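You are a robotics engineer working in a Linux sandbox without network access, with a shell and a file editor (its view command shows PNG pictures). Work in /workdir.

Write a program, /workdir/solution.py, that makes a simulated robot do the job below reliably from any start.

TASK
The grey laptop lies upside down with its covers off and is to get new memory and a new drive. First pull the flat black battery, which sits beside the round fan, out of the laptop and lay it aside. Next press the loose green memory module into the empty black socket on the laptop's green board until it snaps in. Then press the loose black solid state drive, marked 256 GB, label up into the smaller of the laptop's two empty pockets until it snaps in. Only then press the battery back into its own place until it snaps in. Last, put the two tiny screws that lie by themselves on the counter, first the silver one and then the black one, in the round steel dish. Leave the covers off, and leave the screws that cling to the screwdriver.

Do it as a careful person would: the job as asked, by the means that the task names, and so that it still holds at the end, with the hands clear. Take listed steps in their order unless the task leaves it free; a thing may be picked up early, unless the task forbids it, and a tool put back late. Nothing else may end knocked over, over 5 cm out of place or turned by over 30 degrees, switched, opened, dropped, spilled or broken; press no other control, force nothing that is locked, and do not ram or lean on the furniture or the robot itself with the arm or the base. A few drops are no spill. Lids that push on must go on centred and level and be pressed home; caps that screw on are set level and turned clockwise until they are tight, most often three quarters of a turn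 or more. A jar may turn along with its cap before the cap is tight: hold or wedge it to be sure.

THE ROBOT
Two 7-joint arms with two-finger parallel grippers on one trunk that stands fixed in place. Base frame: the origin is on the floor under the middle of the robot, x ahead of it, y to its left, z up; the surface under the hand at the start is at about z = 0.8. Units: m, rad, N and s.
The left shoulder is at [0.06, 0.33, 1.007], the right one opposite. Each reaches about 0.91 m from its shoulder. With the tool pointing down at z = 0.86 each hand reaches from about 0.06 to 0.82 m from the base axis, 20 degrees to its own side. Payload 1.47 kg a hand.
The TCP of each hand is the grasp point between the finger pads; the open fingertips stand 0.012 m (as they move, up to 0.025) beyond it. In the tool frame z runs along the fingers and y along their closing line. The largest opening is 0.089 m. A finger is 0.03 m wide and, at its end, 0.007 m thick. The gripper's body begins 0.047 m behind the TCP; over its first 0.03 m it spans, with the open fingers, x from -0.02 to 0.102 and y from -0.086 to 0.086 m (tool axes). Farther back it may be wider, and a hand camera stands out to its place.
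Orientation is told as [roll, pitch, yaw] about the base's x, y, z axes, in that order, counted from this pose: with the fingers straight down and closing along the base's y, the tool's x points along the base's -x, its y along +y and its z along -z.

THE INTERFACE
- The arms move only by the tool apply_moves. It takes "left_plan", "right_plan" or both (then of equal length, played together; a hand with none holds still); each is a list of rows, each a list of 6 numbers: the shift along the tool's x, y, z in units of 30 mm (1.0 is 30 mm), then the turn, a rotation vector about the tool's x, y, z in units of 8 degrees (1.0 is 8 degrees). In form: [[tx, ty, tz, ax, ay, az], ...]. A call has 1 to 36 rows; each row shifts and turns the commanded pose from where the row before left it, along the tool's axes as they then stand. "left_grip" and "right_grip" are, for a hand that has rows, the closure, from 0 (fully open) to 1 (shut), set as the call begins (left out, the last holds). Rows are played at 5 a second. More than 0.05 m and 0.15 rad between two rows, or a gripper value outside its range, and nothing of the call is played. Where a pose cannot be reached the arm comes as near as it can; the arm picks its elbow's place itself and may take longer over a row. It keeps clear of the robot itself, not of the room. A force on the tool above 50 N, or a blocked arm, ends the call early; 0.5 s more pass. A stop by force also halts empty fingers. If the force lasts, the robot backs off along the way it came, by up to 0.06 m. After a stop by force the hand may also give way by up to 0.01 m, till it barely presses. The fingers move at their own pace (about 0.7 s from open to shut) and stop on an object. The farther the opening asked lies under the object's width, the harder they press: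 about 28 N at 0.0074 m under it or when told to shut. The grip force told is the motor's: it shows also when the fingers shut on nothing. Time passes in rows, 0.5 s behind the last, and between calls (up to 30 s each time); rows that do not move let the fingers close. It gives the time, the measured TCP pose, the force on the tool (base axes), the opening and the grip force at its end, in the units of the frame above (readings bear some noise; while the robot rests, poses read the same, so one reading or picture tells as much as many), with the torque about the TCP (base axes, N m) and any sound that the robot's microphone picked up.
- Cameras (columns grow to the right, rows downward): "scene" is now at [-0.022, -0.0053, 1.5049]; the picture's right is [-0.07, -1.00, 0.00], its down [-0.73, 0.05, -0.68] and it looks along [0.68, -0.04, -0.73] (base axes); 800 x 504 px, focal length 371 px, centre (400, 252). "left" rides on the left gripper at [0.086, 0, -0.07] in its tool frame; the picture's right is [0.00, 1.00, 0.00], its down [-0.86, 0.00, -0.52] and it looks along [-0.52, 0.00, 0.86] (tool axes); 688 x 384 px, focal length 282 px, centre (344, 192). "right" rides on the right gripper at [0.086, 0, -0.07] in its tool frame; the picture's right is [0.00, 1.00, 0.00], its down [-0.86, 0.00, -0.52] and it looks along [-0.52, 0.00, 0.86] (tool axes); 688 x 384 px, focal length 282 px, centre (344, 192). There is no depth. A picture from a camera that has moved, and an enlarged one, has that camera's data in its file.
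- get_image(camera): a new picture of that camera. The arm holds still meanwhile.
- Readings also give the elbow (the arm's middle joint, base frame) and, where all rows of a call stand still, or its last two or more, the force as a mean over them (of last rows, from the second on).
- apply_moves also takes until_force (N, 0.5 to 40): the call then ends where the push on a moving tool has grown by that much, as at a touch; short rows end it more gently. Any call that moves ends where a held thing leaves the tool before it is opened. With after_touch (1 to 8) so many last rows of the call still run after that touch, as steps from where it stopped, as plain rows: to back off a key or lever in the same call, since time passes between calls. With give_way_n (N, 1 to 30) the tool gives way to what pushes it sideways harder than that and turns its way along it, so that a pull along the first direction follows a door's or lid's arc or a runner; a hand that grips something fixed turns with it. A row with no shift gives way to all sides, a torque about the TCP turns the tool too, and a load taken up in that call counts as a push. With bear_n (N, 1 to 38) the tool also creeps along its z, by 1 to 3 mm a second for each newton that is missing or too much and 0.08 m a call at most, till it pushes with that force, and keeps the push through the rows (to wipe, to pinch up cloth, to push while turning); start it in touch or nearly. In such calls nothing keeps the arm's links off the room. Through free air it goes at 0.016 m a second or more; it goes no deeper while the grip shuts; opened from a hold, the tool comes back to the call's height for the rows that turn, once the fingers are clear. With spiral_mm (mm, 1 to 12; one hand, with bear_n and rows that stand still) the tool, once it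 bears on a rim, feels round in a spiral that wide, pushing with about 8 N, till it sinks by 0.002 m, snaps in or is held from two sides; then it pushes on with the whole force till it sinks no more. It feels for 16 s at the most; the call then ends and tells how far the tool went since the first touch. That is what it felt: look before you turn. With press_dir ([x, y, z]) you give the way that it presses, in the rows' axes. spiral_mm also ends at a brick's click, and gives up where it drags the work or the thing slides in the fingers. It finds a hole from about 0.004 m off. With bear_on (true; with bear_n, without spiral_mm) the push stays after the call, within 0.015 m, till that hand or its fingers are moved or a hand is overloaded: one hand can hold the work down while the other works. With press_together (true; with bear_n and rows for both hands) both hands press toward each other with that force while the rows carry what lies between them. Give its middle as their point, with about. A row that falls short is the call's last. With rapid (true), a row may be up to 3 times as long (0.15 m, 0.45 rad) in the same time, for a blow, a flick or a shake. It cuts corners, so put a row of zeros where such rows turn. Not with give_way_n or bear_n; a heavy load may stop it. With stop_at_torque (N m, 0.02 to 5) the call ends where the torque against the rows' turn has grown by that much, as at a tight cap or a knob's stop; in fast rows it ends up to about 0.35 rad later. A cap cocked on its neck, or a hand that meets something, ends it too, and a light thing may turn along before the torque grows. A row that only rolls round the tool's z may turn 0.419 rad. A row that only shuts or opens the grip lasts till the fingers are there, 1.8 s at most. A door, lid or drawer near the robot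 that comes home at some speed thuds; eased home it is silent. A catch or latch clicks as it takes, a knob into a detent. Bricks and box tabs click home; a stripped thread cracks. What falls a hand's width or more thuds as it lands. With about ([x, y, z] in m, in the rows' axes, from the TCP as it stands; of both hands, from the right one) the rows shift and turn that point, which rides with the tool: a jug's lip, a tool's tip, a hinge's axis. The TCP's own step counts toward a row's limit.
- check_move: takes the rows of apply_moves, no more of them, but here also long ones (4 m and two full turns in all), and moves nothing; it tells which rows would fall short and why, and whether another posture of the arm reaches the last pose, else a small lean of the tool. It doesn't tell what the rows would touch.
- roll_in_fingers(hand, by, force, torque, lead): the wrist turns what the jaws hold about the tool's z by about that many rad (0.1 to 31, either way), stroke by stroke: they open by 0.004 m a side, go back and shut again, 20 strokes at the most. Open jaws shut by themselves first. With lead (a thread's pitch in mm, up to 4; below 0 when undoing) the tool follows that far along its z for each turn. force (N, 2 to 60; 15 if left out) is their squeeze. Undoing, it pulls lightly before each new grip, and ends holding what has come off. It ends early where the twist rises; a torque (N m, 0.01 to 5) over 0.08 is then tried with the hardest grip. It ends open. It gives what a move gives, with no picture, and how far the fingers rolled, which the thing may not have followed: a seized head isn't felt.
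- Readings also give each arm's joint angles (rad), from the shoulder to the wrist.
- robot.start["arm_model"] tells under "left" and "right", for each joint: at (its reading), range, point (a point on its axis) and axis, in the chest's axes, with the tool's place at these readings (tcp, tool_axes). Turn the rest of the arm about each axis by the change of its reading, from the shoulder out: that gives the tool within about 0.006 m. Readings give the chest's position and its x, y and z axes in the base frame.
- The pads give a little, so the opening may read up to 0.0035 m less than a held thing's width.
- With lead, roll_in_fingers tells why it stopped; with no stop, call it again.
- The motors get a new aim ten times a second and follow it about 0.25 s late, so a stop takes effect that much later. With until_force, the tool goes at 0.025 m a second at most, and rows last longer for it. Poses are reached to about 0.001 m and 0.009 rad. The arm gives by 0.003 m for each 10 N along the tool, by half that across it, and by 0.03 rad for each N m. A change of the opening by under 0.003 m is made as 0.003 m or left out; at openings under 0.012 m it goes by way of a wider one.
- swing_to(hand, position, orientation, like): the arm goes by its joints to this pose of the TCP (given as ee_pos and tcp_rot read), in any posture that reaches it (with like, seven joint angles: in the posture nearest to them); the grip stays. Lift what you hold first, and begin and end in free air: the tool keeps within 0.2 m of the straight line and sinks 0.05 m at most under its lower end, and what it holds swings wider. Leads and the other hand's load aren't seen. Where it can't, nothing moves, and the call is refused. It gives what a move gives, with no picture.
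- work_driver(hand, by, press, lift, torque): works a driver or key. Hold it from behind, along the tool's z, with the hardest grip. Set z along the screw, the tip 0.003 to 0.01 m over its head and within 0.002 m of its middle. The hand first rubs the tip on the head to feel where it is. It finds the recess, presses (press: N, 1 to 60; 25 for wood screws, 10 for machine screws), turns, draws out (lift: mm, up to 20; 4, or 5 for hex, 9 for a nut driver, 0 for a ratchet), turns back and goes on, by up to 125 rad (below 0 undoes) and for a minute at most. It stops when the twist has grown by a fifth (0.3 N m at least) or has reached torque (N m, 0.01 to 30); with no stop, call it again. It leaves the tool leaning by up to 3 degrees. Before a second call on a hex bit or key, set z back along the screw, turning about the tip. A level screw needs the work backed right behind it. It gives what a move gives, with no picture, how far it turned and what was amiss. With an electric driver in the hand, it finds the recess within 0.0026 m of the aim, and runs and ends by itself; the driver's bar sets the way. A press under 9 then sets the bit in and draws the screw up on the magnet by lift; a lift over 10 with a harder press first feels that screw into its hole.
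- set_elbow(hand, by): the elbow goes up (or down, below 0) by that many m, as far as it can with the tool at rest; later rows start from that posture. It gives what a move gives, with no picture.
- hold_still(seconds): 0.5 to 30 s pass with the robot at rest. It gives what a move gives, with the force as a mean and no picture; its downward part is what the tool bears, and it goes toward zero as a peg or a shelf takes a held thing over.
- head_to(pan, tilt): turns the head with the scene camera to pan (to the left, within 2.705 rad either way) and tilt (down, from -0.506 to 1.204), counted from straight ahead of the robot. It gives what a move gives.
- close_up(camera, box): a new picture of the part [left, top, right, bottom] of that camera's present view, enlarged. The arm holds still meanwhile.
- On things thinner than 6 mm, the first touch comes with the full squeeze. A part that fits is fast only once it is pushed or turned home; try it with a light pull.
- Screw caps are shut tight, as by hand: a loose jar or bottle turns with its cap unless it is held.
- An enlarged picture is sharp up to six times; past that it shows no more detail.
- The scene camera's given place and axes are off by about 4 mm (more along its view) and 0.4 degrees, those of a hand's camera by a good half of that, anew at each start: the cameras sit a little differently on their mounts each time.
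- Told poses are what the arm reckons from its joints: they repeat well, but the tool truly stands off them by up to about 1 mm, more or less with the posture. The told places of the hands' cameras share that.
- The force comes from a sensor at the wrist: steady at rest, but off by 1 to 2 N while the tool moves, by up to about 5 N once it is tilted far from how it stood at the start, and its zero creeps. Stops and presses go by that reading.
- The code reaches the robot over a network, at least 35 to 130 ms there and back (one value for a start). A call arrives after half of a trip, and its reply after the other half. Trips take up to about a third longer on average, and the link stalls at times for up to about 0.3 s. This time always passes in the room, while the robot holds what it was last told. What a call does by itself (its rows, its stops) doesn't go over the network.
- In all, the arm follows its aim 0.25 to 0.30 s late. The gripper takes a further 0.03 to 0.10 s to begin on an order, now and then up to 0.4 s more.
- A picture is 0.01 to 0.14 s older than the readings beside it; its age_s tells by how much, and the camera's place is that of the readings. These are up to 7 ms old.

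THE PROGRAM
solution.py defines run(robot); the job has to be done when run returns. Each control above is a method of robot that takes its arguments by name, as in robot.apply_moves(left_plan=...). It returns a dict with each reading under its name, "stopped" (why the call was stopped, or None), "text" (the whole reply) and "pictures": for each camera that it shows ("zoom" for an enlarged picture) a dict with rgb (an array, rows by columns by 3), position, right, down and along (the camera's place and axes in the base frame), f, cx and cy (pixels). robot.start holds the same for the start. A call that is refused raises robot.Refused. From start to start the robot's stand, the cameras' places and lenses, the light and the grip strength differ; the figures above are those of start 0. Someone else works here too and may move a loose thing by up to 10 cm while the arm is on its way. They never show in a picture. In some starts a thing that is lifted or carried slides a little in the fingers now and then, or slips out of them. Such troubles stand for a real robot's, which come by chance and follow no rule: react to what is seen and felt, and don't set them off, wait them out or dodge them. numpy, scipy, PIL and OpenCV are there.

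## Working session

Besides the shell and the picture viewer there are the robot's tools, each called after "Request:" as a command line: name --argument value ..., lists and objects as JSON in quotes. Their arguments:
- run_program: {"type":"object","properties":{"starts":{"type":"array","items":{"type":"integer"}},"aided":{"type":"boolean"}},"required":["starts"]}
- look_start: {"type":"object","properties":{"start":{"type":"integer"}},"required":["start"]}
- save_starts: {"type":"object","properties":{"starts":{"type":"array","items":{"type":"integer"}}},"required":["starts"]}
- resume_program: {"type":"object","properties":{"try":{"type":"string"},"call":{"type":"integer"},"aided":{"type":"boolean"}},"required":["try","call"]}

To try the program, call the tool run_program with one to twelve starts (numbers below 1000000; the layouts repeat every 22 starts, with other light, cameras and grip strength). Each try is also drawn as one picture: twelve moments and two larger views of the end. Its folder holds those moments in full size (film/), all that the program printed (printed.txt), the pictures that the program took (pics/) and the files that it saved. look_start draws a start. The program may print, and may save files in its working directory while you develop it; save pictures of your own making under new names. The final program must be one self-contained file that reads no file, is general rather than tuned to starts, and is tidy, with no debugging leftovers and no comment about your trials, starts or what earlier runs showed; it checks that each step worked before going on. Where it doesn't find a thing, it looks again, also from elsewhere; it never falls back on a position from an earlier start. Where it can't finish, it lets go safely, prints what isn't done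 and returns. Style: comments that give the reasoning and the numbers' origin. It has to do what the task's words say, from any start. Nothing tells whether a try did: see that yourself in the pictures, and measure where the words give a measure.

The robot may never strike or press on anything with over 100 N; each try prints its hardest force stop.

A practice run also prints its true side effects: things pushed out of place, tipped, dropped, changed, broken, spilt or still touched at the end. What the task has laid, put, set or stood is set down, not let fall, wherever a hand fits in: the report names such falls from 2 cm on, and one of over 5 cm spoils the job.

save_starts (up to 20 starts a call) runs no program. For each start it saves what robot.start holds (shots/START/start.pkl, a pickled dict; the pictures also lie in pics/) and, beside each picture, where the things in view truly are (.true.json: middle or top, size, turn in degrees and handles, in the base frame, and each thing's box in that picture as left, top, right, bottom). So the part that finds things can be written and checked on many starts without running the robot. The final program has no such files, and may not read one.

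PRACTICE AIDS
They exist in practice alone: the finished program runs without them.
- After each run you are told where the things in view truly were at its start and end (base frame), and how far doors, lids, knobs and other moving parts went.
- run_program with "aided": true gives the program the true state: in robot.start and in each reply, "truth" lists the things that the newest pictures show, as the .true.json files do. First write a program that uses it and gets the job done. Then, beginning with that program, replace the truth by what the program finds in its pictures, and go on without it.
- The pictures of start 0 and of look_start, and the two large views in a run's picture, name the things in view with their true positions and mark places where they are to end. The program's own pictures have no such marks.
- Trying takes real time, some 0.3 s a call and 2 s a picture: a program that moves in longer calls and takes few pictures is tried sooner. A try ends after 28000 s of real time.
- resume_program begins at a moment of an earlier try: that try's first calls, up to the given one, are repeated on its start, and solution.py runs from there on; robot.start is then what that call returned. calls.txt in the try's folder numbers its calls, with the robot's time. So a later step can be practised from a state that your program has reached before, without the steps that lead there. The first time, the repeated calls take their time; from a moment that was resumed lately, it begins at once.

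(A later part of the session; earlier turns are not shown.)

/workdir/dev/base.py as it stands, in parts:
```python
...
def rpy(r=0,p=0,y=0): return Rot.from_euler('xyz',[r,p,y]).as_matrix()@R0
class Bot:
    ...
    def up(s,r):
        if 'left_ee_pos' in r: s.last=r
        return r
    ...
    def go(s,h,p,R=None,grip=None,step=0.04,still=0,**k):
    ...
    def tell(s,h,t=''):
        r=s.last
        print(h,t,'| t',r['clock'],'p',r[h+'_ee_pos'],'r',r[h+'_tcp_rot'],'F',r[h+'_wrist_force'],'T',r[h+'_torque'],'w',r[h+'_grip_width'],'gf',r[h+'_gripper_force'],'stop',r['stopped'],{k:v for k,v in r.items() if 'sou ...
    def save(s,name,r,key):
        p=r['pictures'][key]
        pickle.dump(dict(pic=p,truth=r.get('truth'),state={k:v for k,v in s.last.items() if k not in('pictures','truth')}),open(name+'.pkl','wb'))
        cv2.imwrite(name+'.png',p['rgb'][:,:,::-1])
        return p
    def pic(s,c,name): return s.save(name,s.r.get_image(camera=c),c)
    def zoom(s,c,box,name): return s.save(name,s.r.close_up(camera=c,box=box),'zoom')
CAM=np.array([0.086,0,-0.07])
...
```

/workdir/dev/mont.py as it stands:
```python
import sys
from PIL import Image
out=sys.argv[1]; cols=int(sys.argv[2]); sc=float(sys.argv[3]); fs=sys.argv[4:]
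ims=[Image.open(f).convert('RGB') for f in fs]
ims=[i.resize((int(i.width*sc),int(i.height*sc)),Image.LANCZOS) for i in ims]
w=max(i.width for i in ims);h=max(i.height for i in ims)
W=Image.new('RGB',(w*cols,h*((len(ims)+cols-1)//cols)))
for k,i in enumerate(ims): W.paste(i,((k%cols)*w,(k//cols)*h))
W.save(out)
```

View /workdir/pics/a.png

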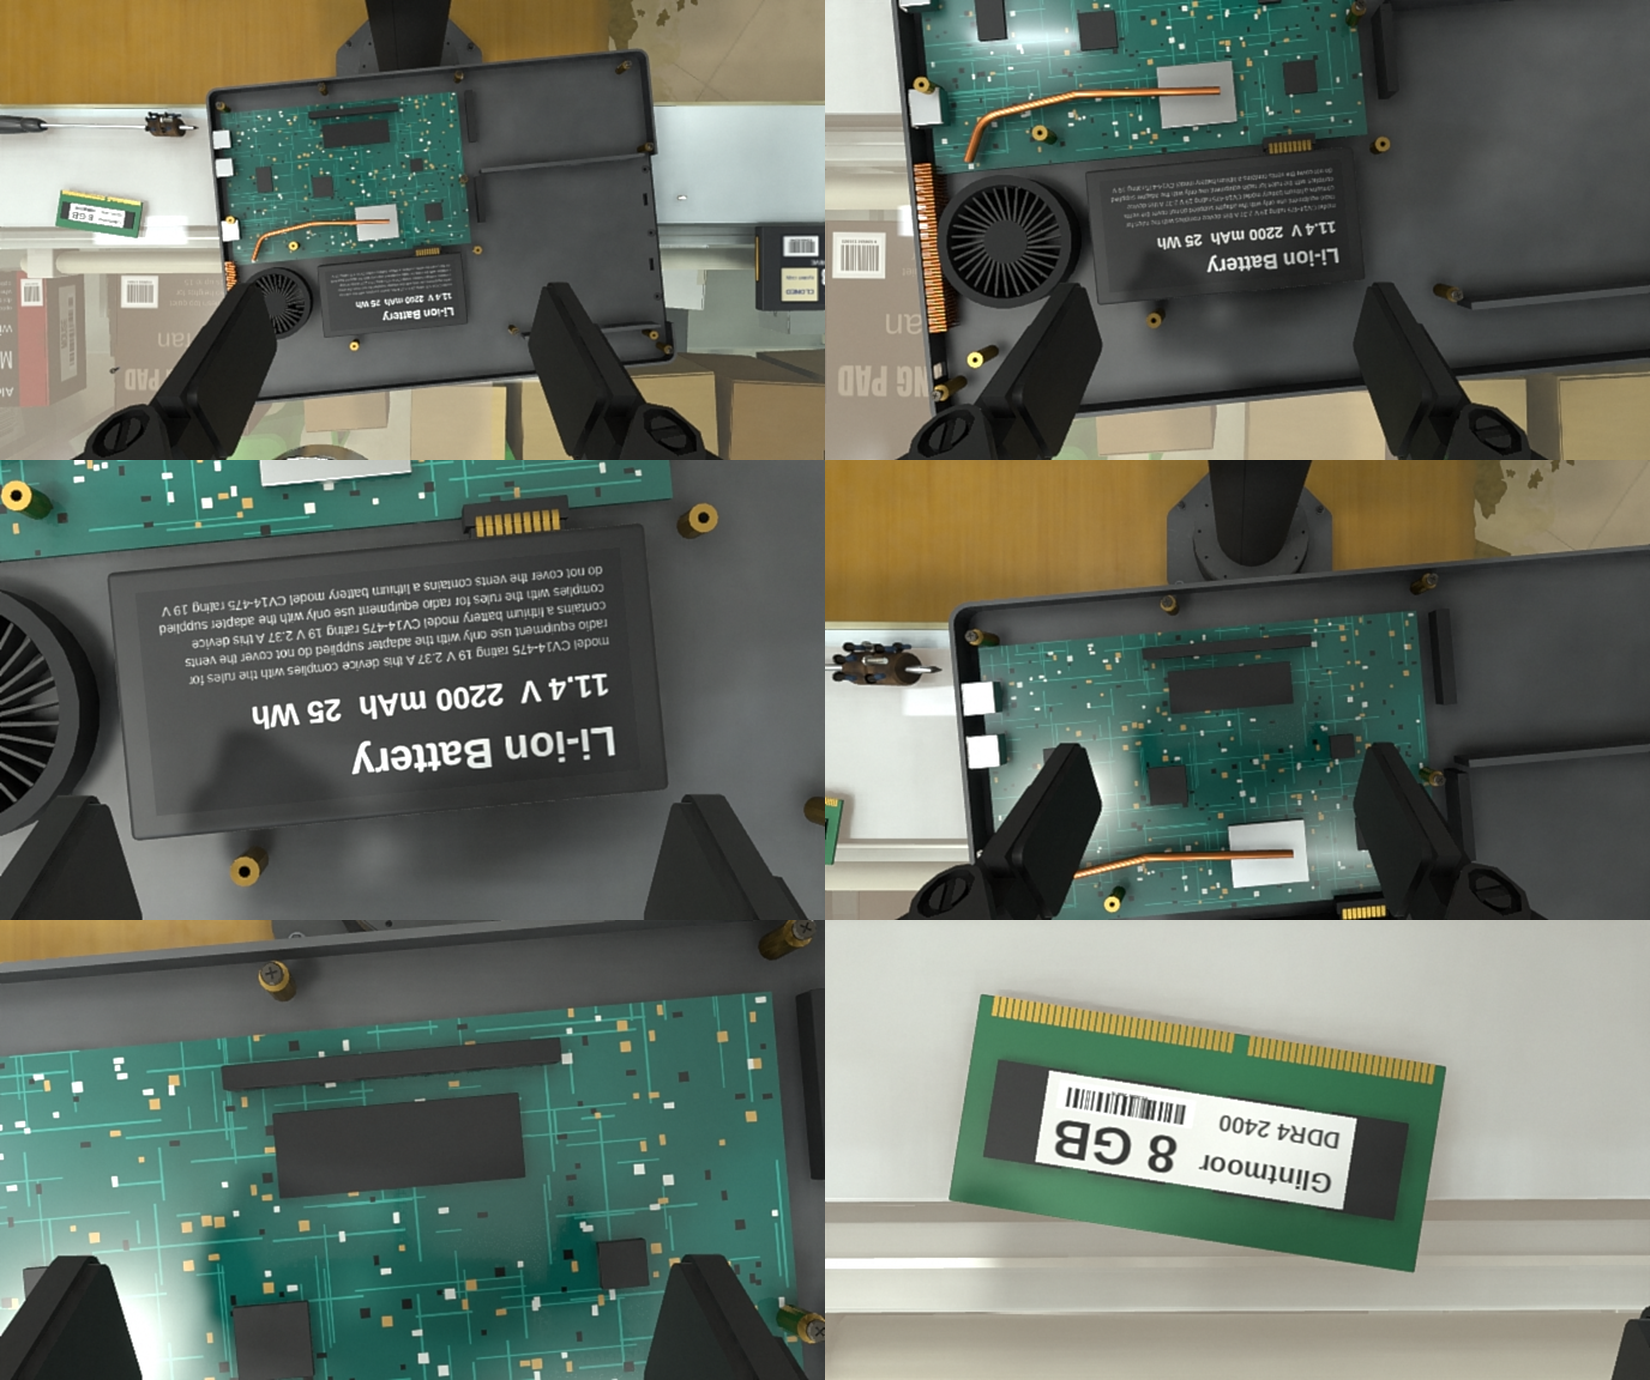

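View /workdir/pics/b.png

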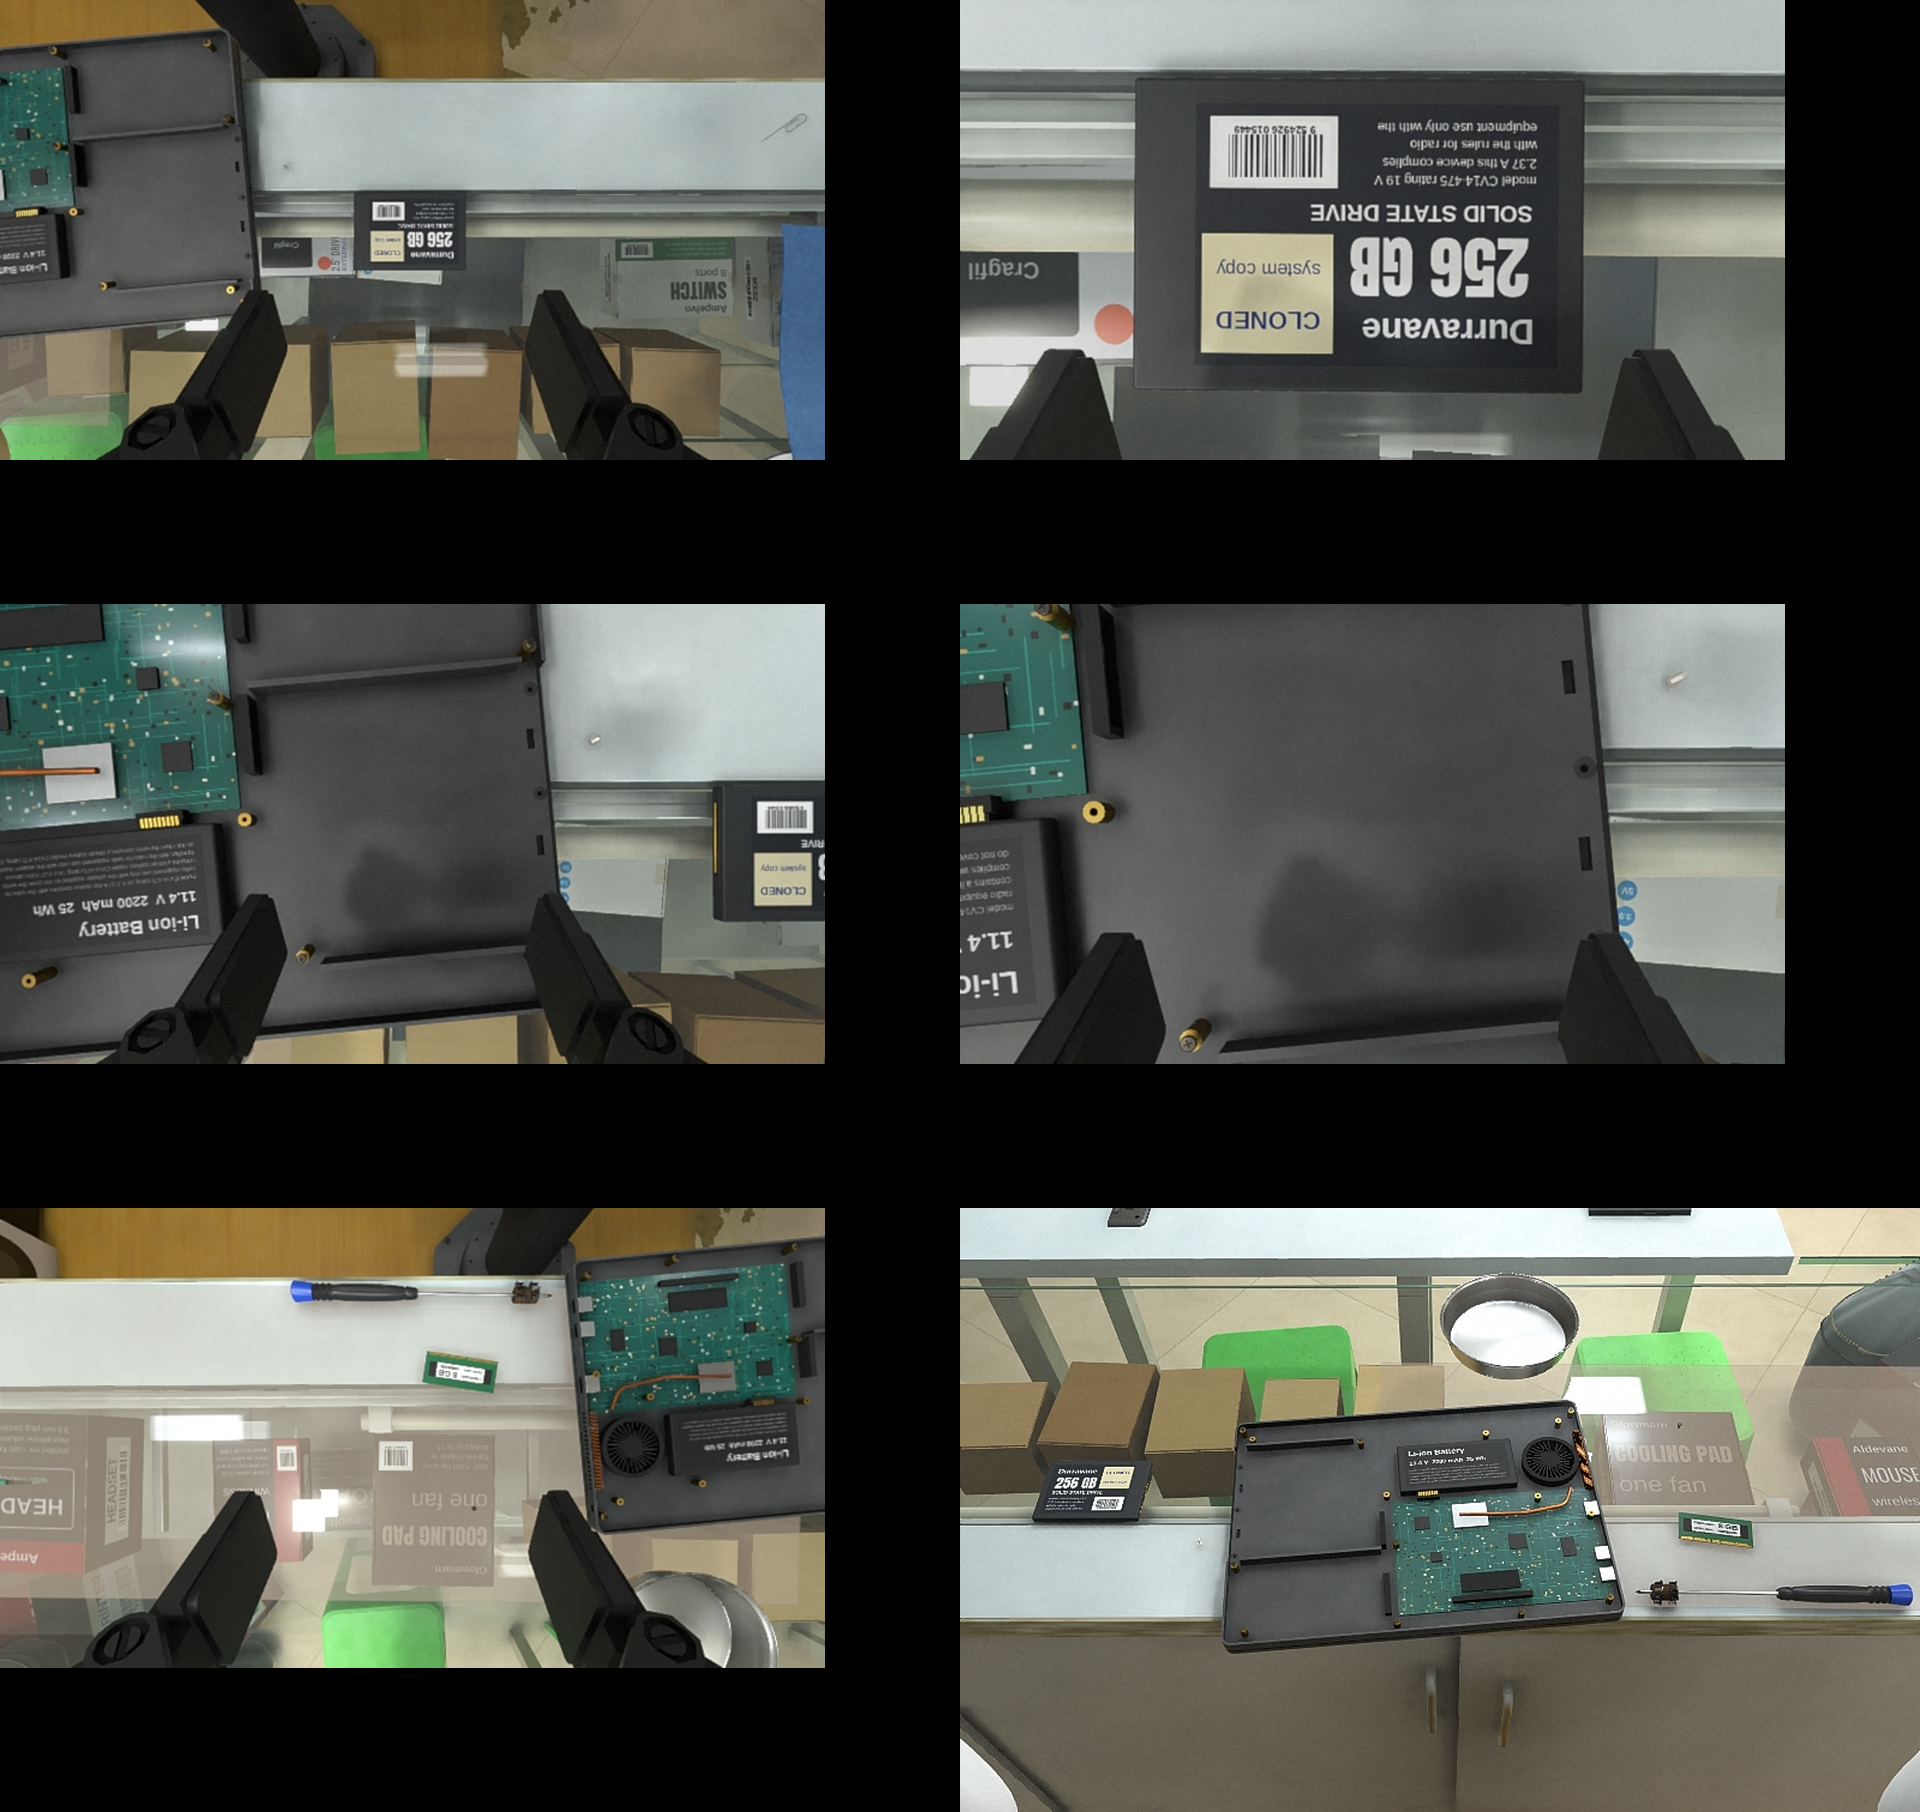

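```bash
cd /workdir; cat >> dev/base.py <<'EOF'
def cam_at(p,d,pitch,yaw):
    R=rpy(0,pitch,yaw); along=R@np.array([-0.5177,0,0.8556])
    return np.array(p)-d*along-R@CAM,R
def box_at(pic,p,zoom):
    d=np.array(p)-pic['position']; z=d@pic['along']
    u=pic['cx']+pic['f']*(d@pic['right'])/z; v=pic['cy']+pic['f']*(d@pic['down'])/z
    H,W=pic['rgb'].shape[:2]; w,h=W/zoom/2,H/zoom/2
    u=np.clip(u,w,W-w);v=np.clip(v,h,H-h)
    return [int(u-w),int(v-h),int(u+w),int(v+h)]
EOF
cat dev/base.py > solution.py; cat >> solution.py <<'EOF'
def run(robot):
    b=Bot(robot)
    b.go('left',[0.40,0.40,1.05],rpy(0,0,0.5))
    k=0
    for tgt,d,pitch,yaw in [([0.42,-0.03,0.815],0.18,0.544,0),([0.42,-0.03,0.815],0.18,0,0),([0.42,-0.03,0.815],0.20,0,-0.8),([0.42,-0.03,0.815],0.18,0,-1.57),([0.42,-0.03,0.815],0.18,0.4,-1.57),([0.42,-0.03,0.815],0.20,0,-2.4),([0.42,-0.03,0.815],0.18,0,-3.1),
         ([0.38,0.08,0.815],0.18,0,-3.1),([0.38,0.08,0.815],0.18,0,-1.57),([0.38,0.10,0.815],0.18,0,0),([0.37,0.10,0.815],0.18,0.544,0),([0.49,0.10,0.815],0.18,0.544,0),([0.5,-0.05,0.815],0.18,0.544,0)]:
        b.go('right',*cam_at(tgt,d,pitch,yaw),still=2)
        p=b.pic('right',f'v{k:02d}'); b.zoom('right',[172,76,516,268],f'v{k:02d}z'); k+=1
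    for nm,h,tgt in [('blk','right',[0.57,-0.24,0.803]),('ram','right',[0.442,-0.252,0.803]),('sil','left',[0.431,0.228,0.803])]:
        sg=1 if h=='left' else -1
        for j,(pitch,yaw) in enumerate([(0.5,0),(0,0),(-0.2,sg*1.57)]):
            b.go(h,*cam_at(tgt,0.2,pitch,yaw),still=2)
            p=b.pic(h,f'{nm}{j}'); b.zoom(h,box_at(p,tgt,6 if nm!='ram' else 3.5),f'{nm}{j}z')
    b.go('right',*cam_at([0.69,-0.07,0.80],0.27,0.2,0),still=2)
    p=b.pic('right','dish'); b.zoom('right',box_at(p,[0.69,-0.07,0.82],2),'dishz')
    b.go('right',[0.4,-0.3,1.0],rpy(0,0,0))
    for g in [0,0.1,0.2,0.3,0.4,0.55,0.7,0.85,0.93,1.0]:
        b.go('left',[0.40,0.42,0.84],rpy(0,0,1.57),grip=g,still=4)
        r=b.go('left',[0.40,0.42,0.805],rpy(0,0,1.57),step=0.001,until_force=4)
        if g==0: print(r['text'])
        b.up(robot.hold_still(seconds=0.5)); b.tell('left',f'TOUCH {g}')
        b.go('left',[0.40,0.42,0.84],rpy(0,0,1.57))
        b.pic('left',f'g{g}')
EOF
```

```text
(no output)
```

Request:
run_program --starts '[0]' --aided true

```text
start 0: the program ran to its end; ended at 155 s after 121 calls; force stops 0; side effects: none; picture: runs/004_start0/film.png
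truly, at the start (base frame, m): laptop middle [0.454, 0.027, 0.816], turned -85.0 degrees; steel parts dish middle [0.69, -0.07, 0.822], turned -90.0 degrees; laptop lid middle [0.453, 0.027, 0.805], turned to -0.0 degrees (shut 0.0, open 135.0); laptop battery middle [0.505, -0.011, 0.818], turned -85.0 degrees; solid state drive middle [0.49, 0.34, 0.803], turned -90.0 degrees; spare screw middle [0.37, -0.186, 0.819], turned 178.0 degrees; spare screw middle [0.377, -0.187, 0.818], turned 0.0 degrees; spare screw middle [0.365, -0.186, 0.815], turned 179.0 degrees; cooling fan middle [0.513, -0.102, 0.818], turned to -0.0 degrees (shut 0.0, open 360.0); spare screw middle [0.363, -0.185, 0.808], turned 179.0 degrees; eight gigabyte memory module middle [0.442, -0.252, 0.804], turned -99.0 degrees; cross-head screwdriver middle [0.371, -0.277, 0.81], turned -91.0 degrees; swivel cap middle [0.369, -0.397, 0.81], turned to 0.0 degrees (shut 0.0, open 360.0); drive case box middle [0.507, 0.193, 0.625], turned -89.0 degrees
truly, at the end (base frame, m): laptop middle [0.454, 0.027, 0.816], turned -85.0 degrees; steel parts dish middle [0.69, -0.07, 0.822], turned -90.0 degrees; solid state drive middle [0.49, 0.34, 0.803], turned -90.0 degrees; cross-head screwdriver middle [0.371, -0.277, 0.81], turned -91.0 degrees; eight gigabyte memory module middle [0.442, -0.252, 0.804], turned -99.0 degrees; spare screw middle [0.377, -0.199, 0.818], turned 0.0 degrees; spare screw middle [0.369, -0.198, 0.819], turned 178.0 degrees; spare screw middle [0.364, -0.199, 0.814], turned 179.0 degrees; spare screw middle [0.377, -0.187, 0.818], turned 0.0 degrees; swivel cap middle [0.369, -0.397, 0.81], turned to 0.0 degrees (shut 0.0, open 360.0); spare screw middle [0.37,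 -0.186, 0.819], turned 178.0 degrees; spare screw middle [0.365, -0.186, 0.815], turned 179.0 degrees; cooling fan middle [0.513, -0.102, 0.818], turned to -0.0 degrees (shut 0.0, open 360.0); anti-slip mat middle [0.507, -0.489, 0.801], its own corners [[0.367, 0.073, 0.801], [0.349, -1.047, 0.801], [0.647, -1.051, 0.801], [0.665, 0.069, 0.801]], 100% lying open; service cover screw middle [0.347, -0.065, 0.822], turned -76.0 degrees; adapter box middle [0.699, 0.418, 0.655], turned -93.0 degrees
truly, parts that move: laptop lid turns from 0 (shut) to 135 (open) degrees: -0 at the start, -0 to -0 on the way, -0 at the end; cooling fan turns from 0 (shut) to 360 (open) degrees: -0 at the start, -0 to -0 on the way, -0 at the end; swivel cap turns from 0 (shut) to 360 (open) degrees: 0 at the start, 0 to 0 on the way, 0 at the end
01, 0.01] w 0.0269 gf 0.1 stop None {}
left go [0.4  0.42 0.84] | t 132.3 p [0.3996, 0.4195, 0.8402] r [0.0, -0.006, 1.574] F [0.0, 0.0, -0.1] T [-0.01, 0.0, -0.01] w 0.0269 gf 0.1 stop None {}
left go [0.4  0.42 0.84] | t 133.9 p [0.3996, 0.4196, 0.84] r [0.002, 0.004, 1.574] F [0.3, 0.0, -0.4] T [0.0, 0.04, 0.0] w 0.0129 gf 0.1 stop None {}
left go [0.4   0.42  0.805] | t 137.8 p [0.4003, 0.4205, 0.8254] r [0.001, 0.004, 1.566] F [0.2, -0.4, 0.1] T [0.06, 0.03, 0.0] w 0.0129 gf 0.1 stop stopped in row 16 (left hand): the force on the tool changed by as much as was asked; the commanded pose now lies on the row's line, as far along as the tool got {}
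left TOUCH 0.85 | t 138.8 p [0.4004, 0.4206, 0.8254] r [0.001, 0.004, 1.566] F [0.2, -0.4, -0.1] T [0.07, 0.04, 0.0] w 0.0129 gf 0.1 stop None {}
left go [0.4  0.42 0.84] | t 139.6 p [0.3997, 0.4197, 0.8396] r [0.002, -0.005, 1.574] F [0.4, 0.1, -0.4] T [-0.03, 0.05, -0.01] w 0.0129 gf 0.0 stop None {}
left go [0.4  0.42 0.84] | t 141.3 p [0.3995, 0.4201, 0.8406] r [0.004, 0.003, 1.565] F [0.0, 0.0, -0.7] T [0.0, 0.0, -0.01] w 0.0061 gf 0.1 stop None {}
left go [0.4   0.42  0.805] | t 145.3 p [0.4003, 0.4195, 0.8251] r [-0.003, 0.005, 1.565] F [0.4, -0.4, 0.1] T [0.01, 0.06, 0.0] w 0.0061 gf 0.0 stop stopped in row 17 (left hand): the force on the tool changed by as much as was asked; the commanded pose now lies on the row's line, as far along as the tool got {}
left TOUCH 0.93 | t 146.4 p [0.4004, 0.4197, 0.8251] r [-0.005, 0.005, 1.565] F [0.2, -0.1, -0.1] T [0.01, 0.03, 0.0] w 0.0061 gf 0.2 stop None {}
left go [0.4  0.42 0.84] | t 147.4 p [0.3999, 0.4206, 0.8399] r [0.002, -0.005, 1.574] F [0.3, -0.2, -0.1] T [0.04, 0.03, -0.01] w 0.0061 gf 0.0 stop None {}
left go [0.4  0.42 0.84] | t 149.1 p [0.3998, 0.4196, 0.8398] r [0.003, 0.004, 1.576] F [0.4, -0.1, -0.6] T [0.01, 0.06, -0.01] w 0.0 gf 22.6 stop None {}
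left go [0.4   0.42  0.805] | t 153.3 p [0.4003, 0.4196, 0.8244] r [0.001, 0.0, 1.573] F [-0.3, -0.2, -0.3] T [0.03, -0.05, 0.0] w 0.0 gf 23.2 stop stopped in row 18 (left hand): the force on the tool changed by as much as was asked; the commanded pose now lies on the row's line, as far along as the tool got {}
left TOUCH 1.0 | t 154.4 p [0.4004, 0.4196, 0.8244] r [0.001, 0.0, 1.573] F [-0.1, -0.2, -0.3] T [0.01, 0.0, 0.0] w 0.0 gf 22.8 stop None {}
left go [0.4  0.42 0.84] | t 155.2 p [0.3995, 0.4196, 0.8403] r [-0.003, 0.0, 1.564] F [0.2, -0.6, -0.4] T [0.09, 0.03, -0.02] w 0.0 gf 22.8 stop None {}
```

```bash
cd /workdir/runs/004_start0; grep TOUCH printed.txt | cut -c1-150; grep -v "stop None" printed.txt | grep -v "^left_\|^right_\|0.805\]" | cut -c1-300; python3 ../../dev/mont.py /workdir/pics/a.png 3 0.8 blk?z.png sil?z.png ram?z.png dish.png g0.3.png g0.93.png; python3 ../../dev/mont.py /workdir/pics/b.png 2 1 v01z.png v03z.png v06z.png v07z.png v08z.png v09z.png v10z.png v12z.png; python3 - <<'EOF'
import pickle,glob,sys
sys.path.insert(0,'/workdir/dev')
from base import *
np.set_printoptions(precision=4,suppress=True)
for f in sorted(glob.glob('v??.pkl'))+sorted(glob.glob('sil?.pkl')):
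    d=pickle.load(open(f,'rb'));s=d['state'];p=d['pic'];h='right' if f[0]=='v' else 'left'
    R=rpy(*s[h+'_tcp_rot']);print(f,R.T@(p['position']-s[h+'_ee_pos']),R.T@p['along'],R.T@p['right'])
print({k:v for k,v in pickle.load(open('v00z.pkl','rb'))['pic'].items() if k!='rgb'})
EOF
```

```text
left TOUCH 0 | t 80.5 p [0.3997, 0.4194, 0.8121] r [-0.004, -0.002, 1.569] F [-0.2, -0.2, 0.0] T [0.02, 0.04, -0.01] w 0.0887 gf 0.2 stop None {}
left TOUCH 0.1 | t 90.2 p [0.4005, 0.4204, 0.8159] r [0.0, 0.007, 1.569] F [0.5, 0.2, 0.3] T [-0.02, 0.05, -0.01] w 0.0799 gf 0.6 stop None {}
left TOUCH 0.2 | t 99.3 p [0.3995, 0.4203, 0.8185] r [0.0, -0.002, 1.569] F [0.3, 0.3, 0.4] T [-0.03, 0.05, 0.01] w 0.0707 gf 0.3 stop None {}
left TOUCH 0.3 | t 107.6 p [0.3999, 0.4196, 0.8208] r [0.0, -0.002, 1.569] F [0.3, 0.0, 0.0] T [-0.01, 0.06, 0.0] w 0.0619 gf 0.3 stop None {}
left TOUCH 0.4 | t 115.9 p [0.4011, 0.4202, 0.8226] r [-0.004, 0.007, 1.566] F [0.1, -0.2, 0.4] T [0.03, 0.01, 0.01] w 0.0527 gf 0.1 stop None {}
left TOUCH 0.55 | t 123.9 p [0.4006, 0.4195, 0.8243] r [0.0, 0.004, 1.566] F [-0.1, -0.3, 0.0] T [0.04, -0.01, -0.01] w 0.0401 gf 0.1 stop None {}
left TOUCH 0.7 | t 131.4 p [0.4001, 0.4197, 0.8253] r [0.001, 0.004, 1.565] F [-0.2, -0.1, 0.1] T [0.0, -0.01, 0.01] w 0.0269 gf 0.1 stop None {}
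left TOUCH 0.85 | t 138.8 p [0.4004, 0.4206, 0.8254] r [0.001, 0.004, 1.566] F [0.2, -0.4, -0.1] T [0.07, 0.04, 0.0] w 0.0129 gf 0.1 stop None {}
left TOUCH 0.93 | t 146.4 p [0.4004, 0.4197, 0.8251] r [-0.005, 0.005, 1.565] F [0.2, -0.1, -0.1] T [0.01, 0.03, 0.0] w 0.0061 gf 0.2 stop None {}
left TOUCH 1.0 | t 154.4 p [0.4004, 0.4196, 0.8244] r [0.001, 0.0, 1.573] F [-0.1, -0.2, -0.3] T [0.01, 0.0, 0.0] w 0.0 gf 22.8 stop None {}
clock: 79.5
left joints allow a turn about the tool's z of: [1.92, -4.887]
chest position: [0.0001, -0.0, 1.0072]
chest axes: [[1.0, 0.0, 0.0], [0.0, 1.0, 0.0], [0.0, 0.0, 1.0]]
head pan, tilt: [-0.066, 0.826]
stopped in row 31 (left hand): the force on the tool changed by as much as was asked; the commanded pose now lies on the row's line, as far along as the tool got
v00.pkl [ 0.0855  0.0003 -0.0697] [-0.5172 -0.0009  0.8559] [0.     1.     0.0011]
v01.pkl [ 0.0853  0.0001 -0.0698] [-0.5165  0.      0.8563] [-0.0005  1.     -0.0004]
v02.pkl [ 0.0853  0.0006 -0.0696] [-0.5175 -0.001   0.8557] [-0.0009  1.      0.0006]
v03.pkl [ 0.0856  0.0004 -0.0697] [-0.5172  0.0001  0.8558] [-0.0001  1.     -0.0002]
v04.pkl [ 0.0856  0.0005 -0.0698] [-0.5179  0.0004  0.8555] [-0.001  1.    -0.001]
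v05.pkl [ 0.0852  0.0005 -0.0696] [-0.5175  0.0006  0.8557] [ 0.0004  1.     -0.0003]
v06.pkl [ 0.0852  0.0005 -0.0698] [-0.5166  0.0004  0.8563] [0.0008 1.     0.    ]
v07.pkl [ 0.0853  0.0003 -0.0703] [-0.5161  0.0007  0.8566] [ 0.0007  1.     -0.0003]
v08.pkl [ 0.0855  0.0004 -0.0699] [-0.5178  0.0006  0.8554] [ 0.0001  1.     -0.0006]
v09.pkl [ 0.0852  0.0002 -0.0699] [-0.5168  0.0001  0.8561] [ 0.  1. -0.]
v10.pkl [ 0.0851  0.0007 -0.0696] [-0.5171 -0.0004  0.8559] [-0.0003  1.      0.0003]
v11.pkl [ 0.0852 -0.     -0.0694] [-0.5175 -0.0017  0.8557] [0.0002 1.     0.0021]
v12.pkl [ 0.0852  0.0007 -0.0698] [-0.5165 -0.0006  0.8563] [-0.0011  1.      0.0001]
sil0.pkl [ 0.0861 -0.0007 -0.0707] [-0.5168  0.0004  0.8561] [ 0.0003  1.     -0.0003]
sil1.pkl [ 0.0863 -0.0014 -0.0705] [-0.5176 -0.0009  0.8557] [-0.0007  1.      0.0007]
sil2.pkl [ 0.0864 -0.001  -0.0707] [-0.516  -0.001   0.8566] [-0.0018  1.      0.    ]
{'position': array([ 0.4199, -0.0301,  0.9943]), 'right': array([-0.0004,  1.    , -0.0008]), 'down': array([ 1.    ,  0.0004, -0.0012]), 'along': array([-0.0012, -0.0008, -1.    ]), 'f': 563.9, 'cx': 344.0, 'cy': 232.0, 'age_s': 0.117}
```

View /workdir/pics/a.png

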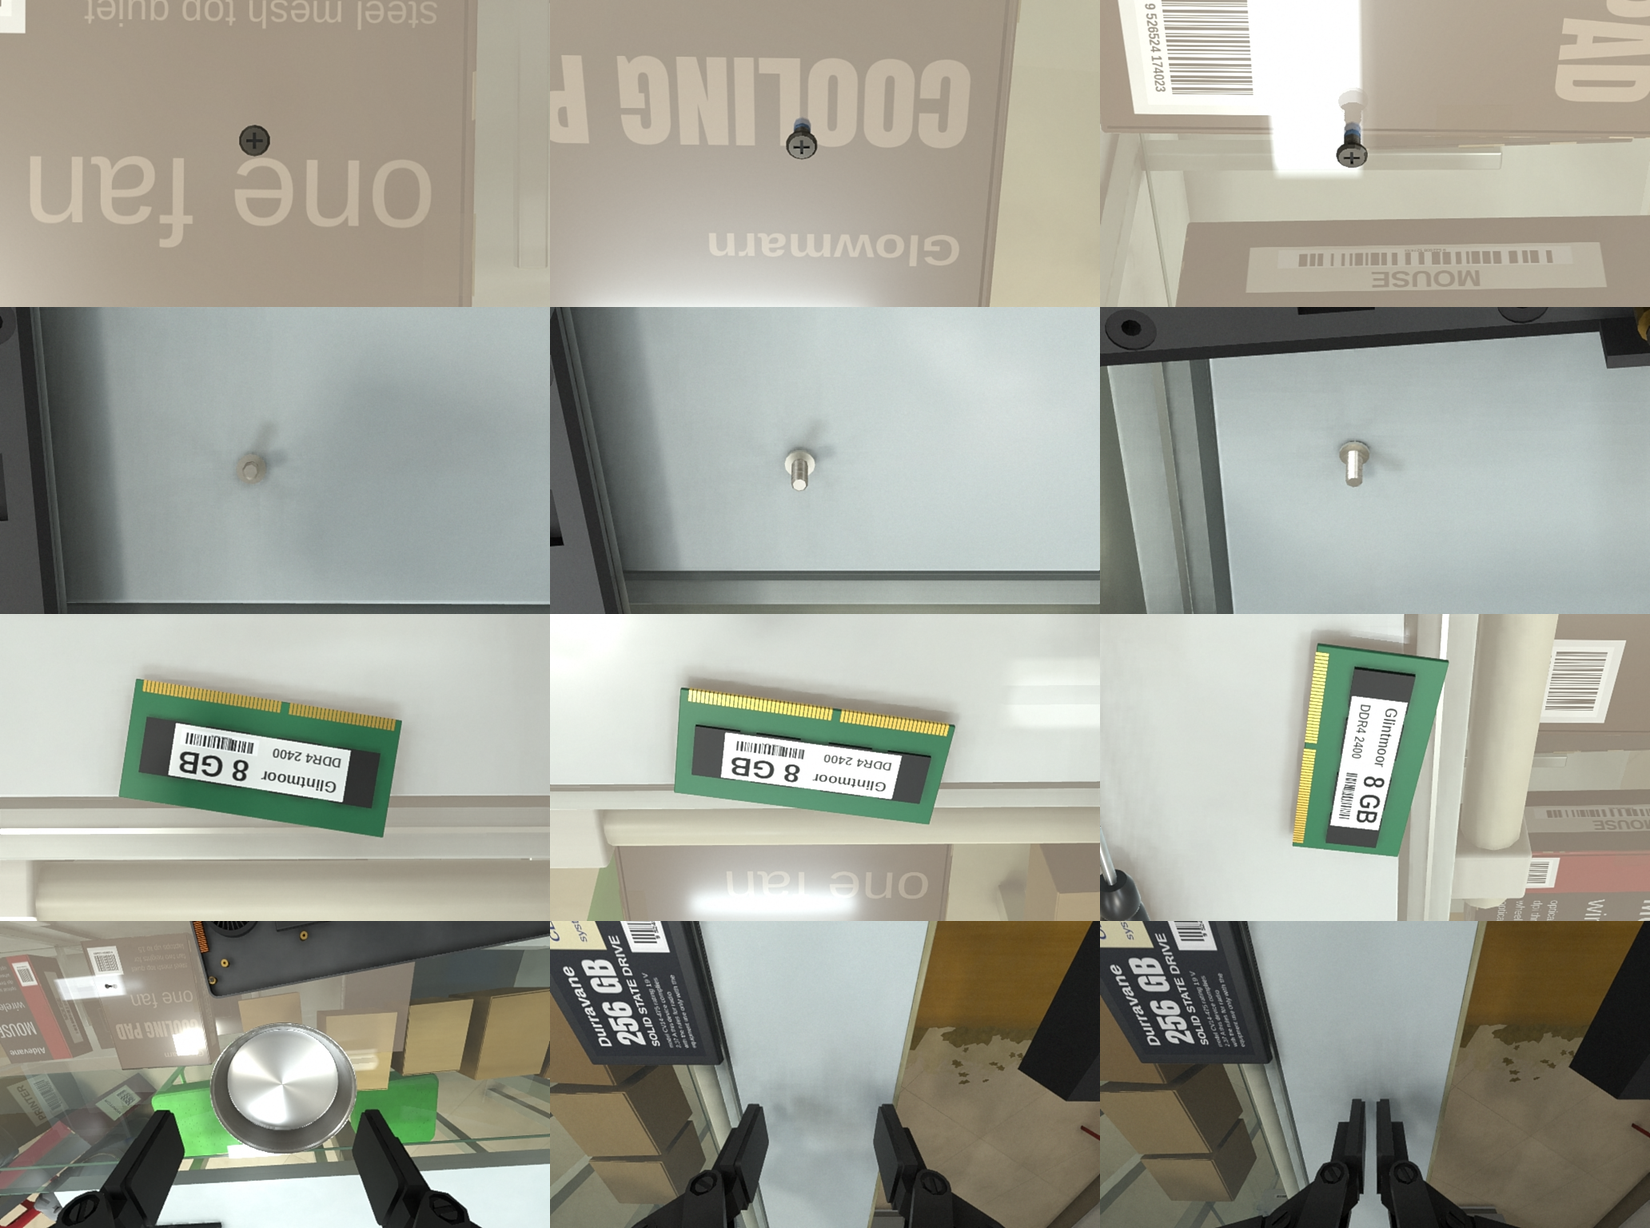

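View /workdir/pics/b.png

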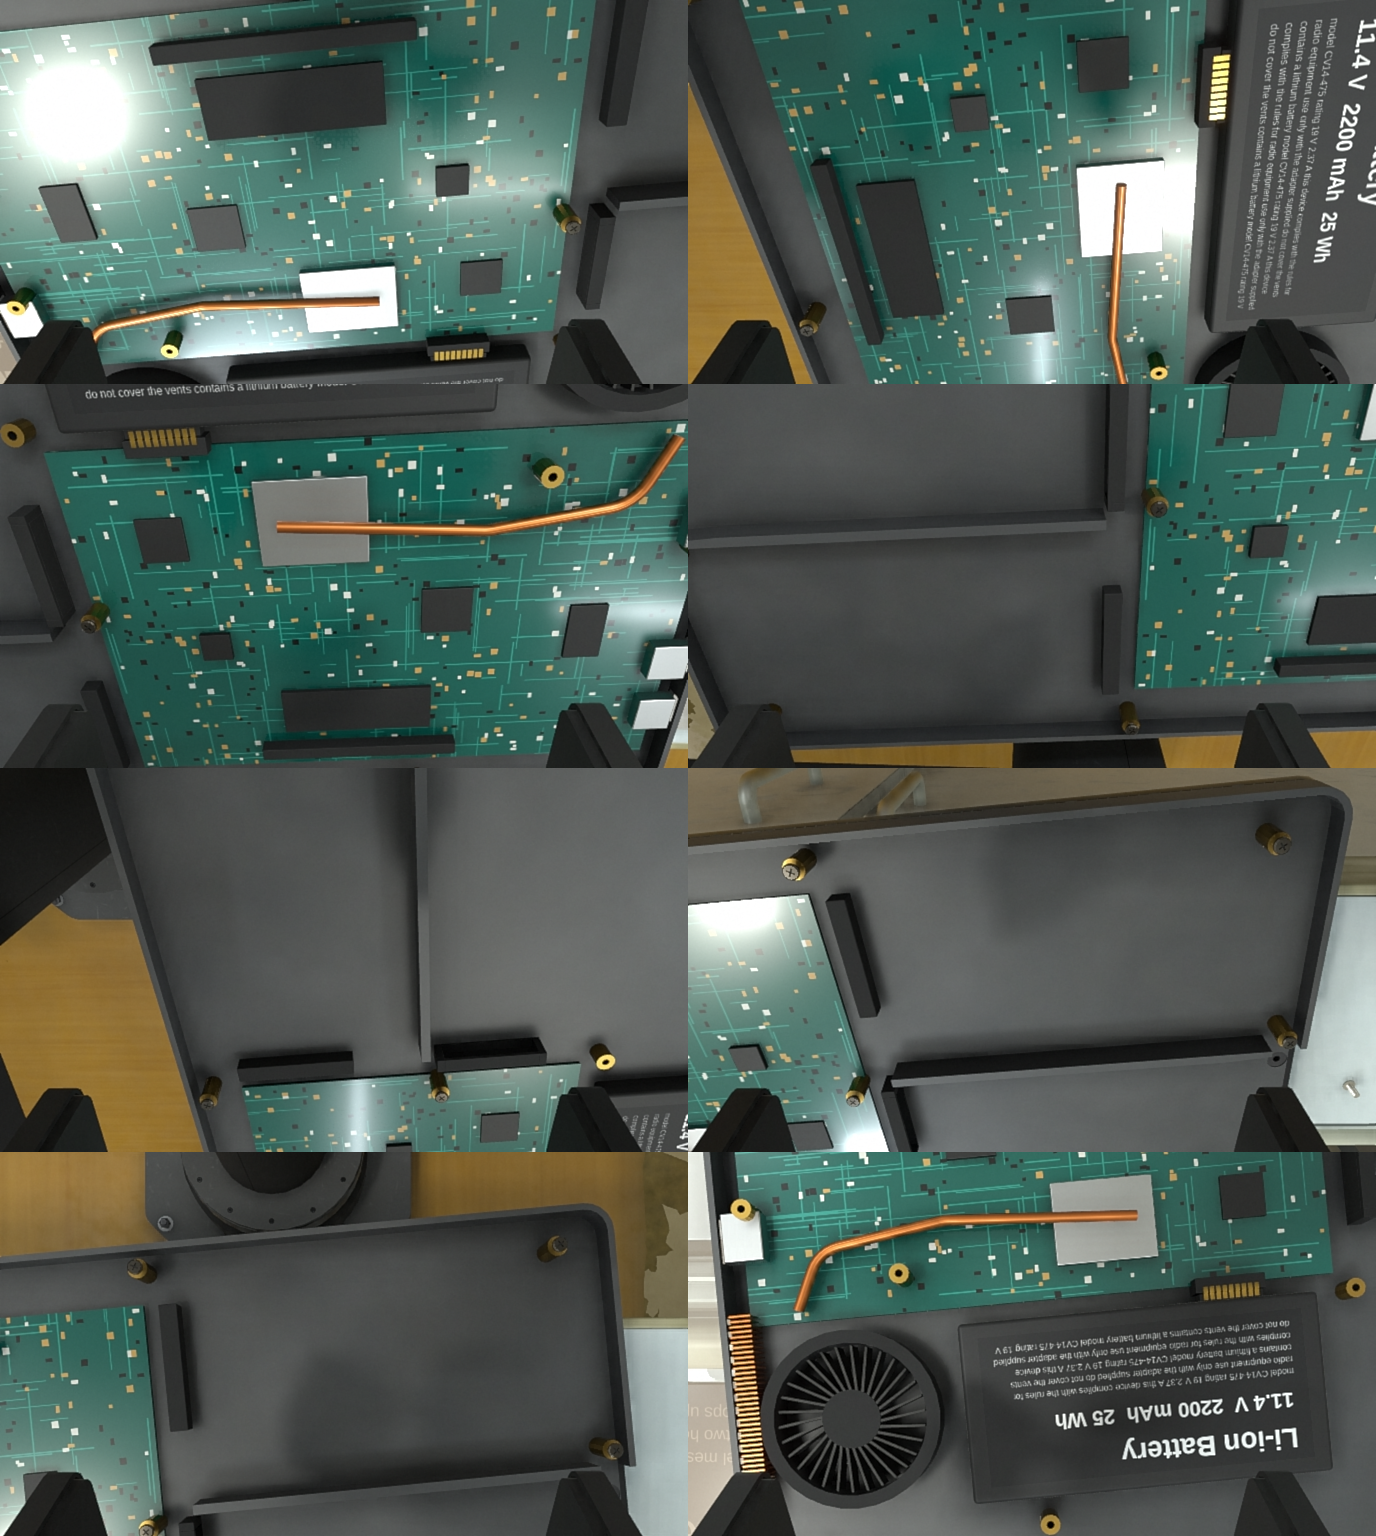

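```bash
cd /workdir; cat > dev/geo.py <<'EOF'
import sys,glob,pickle,numpy as np,cv2
sys.path.insert(0,'/workdir/dev')
from base import *
from scipy.optimize import least_squares
np.set_printoptions(precision=4,suppress=True,linewidth=160)
class V:
    def __init__(s,f,fix=np.zeros(6)):
        d=pickle.load(open(f,'rb'));p=d['pic'];s.d=d
        s.rgb=p['rgb'];s.p0=np.array(p['position']);A=np.c_[p['right'],p['down'],p['along']];s.A0=Rot.from_matrix(A).as_matrix()
        s.f=p['f'];s.c=np.array([p['cx'],p['cy']])-0.5;s.fix(fix)
    def fix(s,x):
        s.p=s.p0+s.A0@x[:3];s.A=s.A0@Rot.from_rotvec(x[3:6]).as_matrix()
    def proj(s,P):
        q=(np.asarray(P)-s.p)@s.A;return s.c+s.f*q[...,:2]/q[...,2:]
    def ray(s,uv):
        uv=np.asarray(uv,float);return np.concatenate([(uv-s.c)/s.f,np.ones(uv.shape[:-1]+(1,))],-1)@s.A.T
    def plane(s,uv,z):
        r=s.ray(uv);return s.p+r*((z-s.p[2])/r[...,2:])
    def ortho(s,c,yaw,size,res):
        # image right = -y (robot's right), image down = -x
        w,h=int(size[0]/res),int(size[1]/res)
        ex=np.array([np.sin(yaw),-np.cos(yaw),0]);ey=np.array([-np.cos(yaw),-np.sin(yaw),0])
        u,v=np.meshgrid((np.arange(w)-(w-1)/2)*res,(np.arange(h)-(h-1)/2)*res)
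        P=np.array(c)+u[...,None]*ex+v[...,None]*ey
        m=s.proj(P).astype(np.float32)
        return cv2.remap(s.rgb,m[...,0],m[...,1],cv2.INTER_CUBIC),P,m
def tri(vs,uvs):
    A=np.zeros((3,3));b=np.zeros(3)
    for v,uv in zip(vs,uvs):
        r=v.ray(uv);r/=np.linalg.norm(r);M=np.eye(3)-np.outer(r,r);A+=M;b+=M@v.p
    return np.linalg.solve(A,b)
EOF
cat > dev/cal.py <<'EOF'
from geo import *
vs=[V(f'/workdir/runs/004_start0/v{k:02d}z.pkl') for k in range(7)]
sift=cv2.SIFT_create(contrastThreshold=0.02)
F=[]
for v in vs:
    o,P,m=v.ortho([0.42,-0.04,0.816],0,(0.2,0.14),0.0003)
    g=cv2.cvtColor(o,cv2.COLOR_RGB2GRAY)
    k,d=sift.detectAndCompute(g,None)
    pt=np.array([a.pt for a in k],np.float32)-0.25
    uv=cv2.remap(m,pt[:,0:1],pt[:,1:2],cv2.INTER_LINEAR)[:,0]
    F.append((pt,uv,d))
M=[]
for i in range(len(vs)):
    for j in range(i):
        mm=cv2.BFMatcher().knnMatch(F[i][2],F[j][2],k=2)
        g=np.array([(a.queryIdx,a.trainIdx) for a,b in mm if a.distance<0.75*b.distance])
        H,inl=cv2.findHomography(F[i][0][g[:,0]],F[j][0][g[:,1]],cv2.RANSAC,0.8)
        g=g[inl[:,0]>0];M.append((i,j,F[i][1][g[:,0]],F[j][1][g[:,1]]))
def res(x,use):
    for v in vs: v.fix(x)
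    return np.concatenate([((vs[i].plane(a,x[6])-vs[j].plane(b,x[6]))[:,:2]/np.sqrt(len(a))).ravel() for i,j,a,b in M if i in use and j in use])*1000
for use in [range(7),[0,1,3,4],[0,1,3],[1,2,3,4],[0,1,5,6],[0,4,5,6]]:
    r=least_squares(res,np.r_[np.zeros(6),0.816],args=(use,),x_scale=0.001)
    n=len(use)*(len(use)-1)/2
    print(list(use),r.x*1000,'rms',np.sqrt((r.fun**2).sum()/n),'before',np.sqrt((res(np.r_[np.zeros(6),0.816],use)**2).sum()/n))
r=least_squares(res,np.r_[np.zeros(6),0.816],args=(range(7),),x_scale=0.001);x=r.x;res(x,[0,1])
np.save('fix0.npy',x)
for i,j,a,b in M:
    if j==0:
        d=(vs[i].plane(a,x[6])-vs[j].plane(b,x[6]))[:,:2]*1000;print(i,j,len(a),d.mean(0),d.std(0))
EOF
cd dev; python3 cal.py
```

```text
[0, 1, 2, 3, 4, 5, 6] [  4.3307   2.6543   2.5068   1.0032  -6.0075  11.1206 814.9358] rms 0.2851358367021033 before 6.139519786852833
[0, 1, 3, 4] [  3.7762   2.2604  26.4417   0.3792  -5.5852  16.4879 815.0823] rms 0.12839428634252026 before 5.39762131696444
[0, 1, 3] [  2.7399   1.874   57.8381   0.1523  -1.9405   9.887  815.6482] rms 0.08453161400992655 before 5.662430444791701
[1, 2, 3, 4] [  5.229    2.9061   2.3108   0.7818 -10.5439  22.5503 815.2552] rms 0.2042705185373607 before 4.616684204624224
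[0, 1, 5, 6] [  4.1458   2.4359  -0.5556   0.4189  -4.8685  13.9095 814.6638] rms 0.2256034025813112 before 7.3702053929877485
[0, 4, 5, 6] [  3.0067   2.7121   4.0968   2.2631   1.1565 -11.1258 814.7785] rms 0.2928132928602134 before 6.518554666702467
1 0 194 [-0.1236 -0.2534] [0.0867 0.0956]
2 0 210 [-0.1167  0.0509] [0.0866 0.1124]
3 0 197 [-0.0823 -0.0106] [0.0763 0.1075]
4 0 269 [-0.2849  0.1212] [0.0815 0.0845]
5 0 297 [-0.2399 -0.1373] [0.1102 0.1388]
6 0 322 [-0.1315 -0.2023] [0.1523 0.1234]
```

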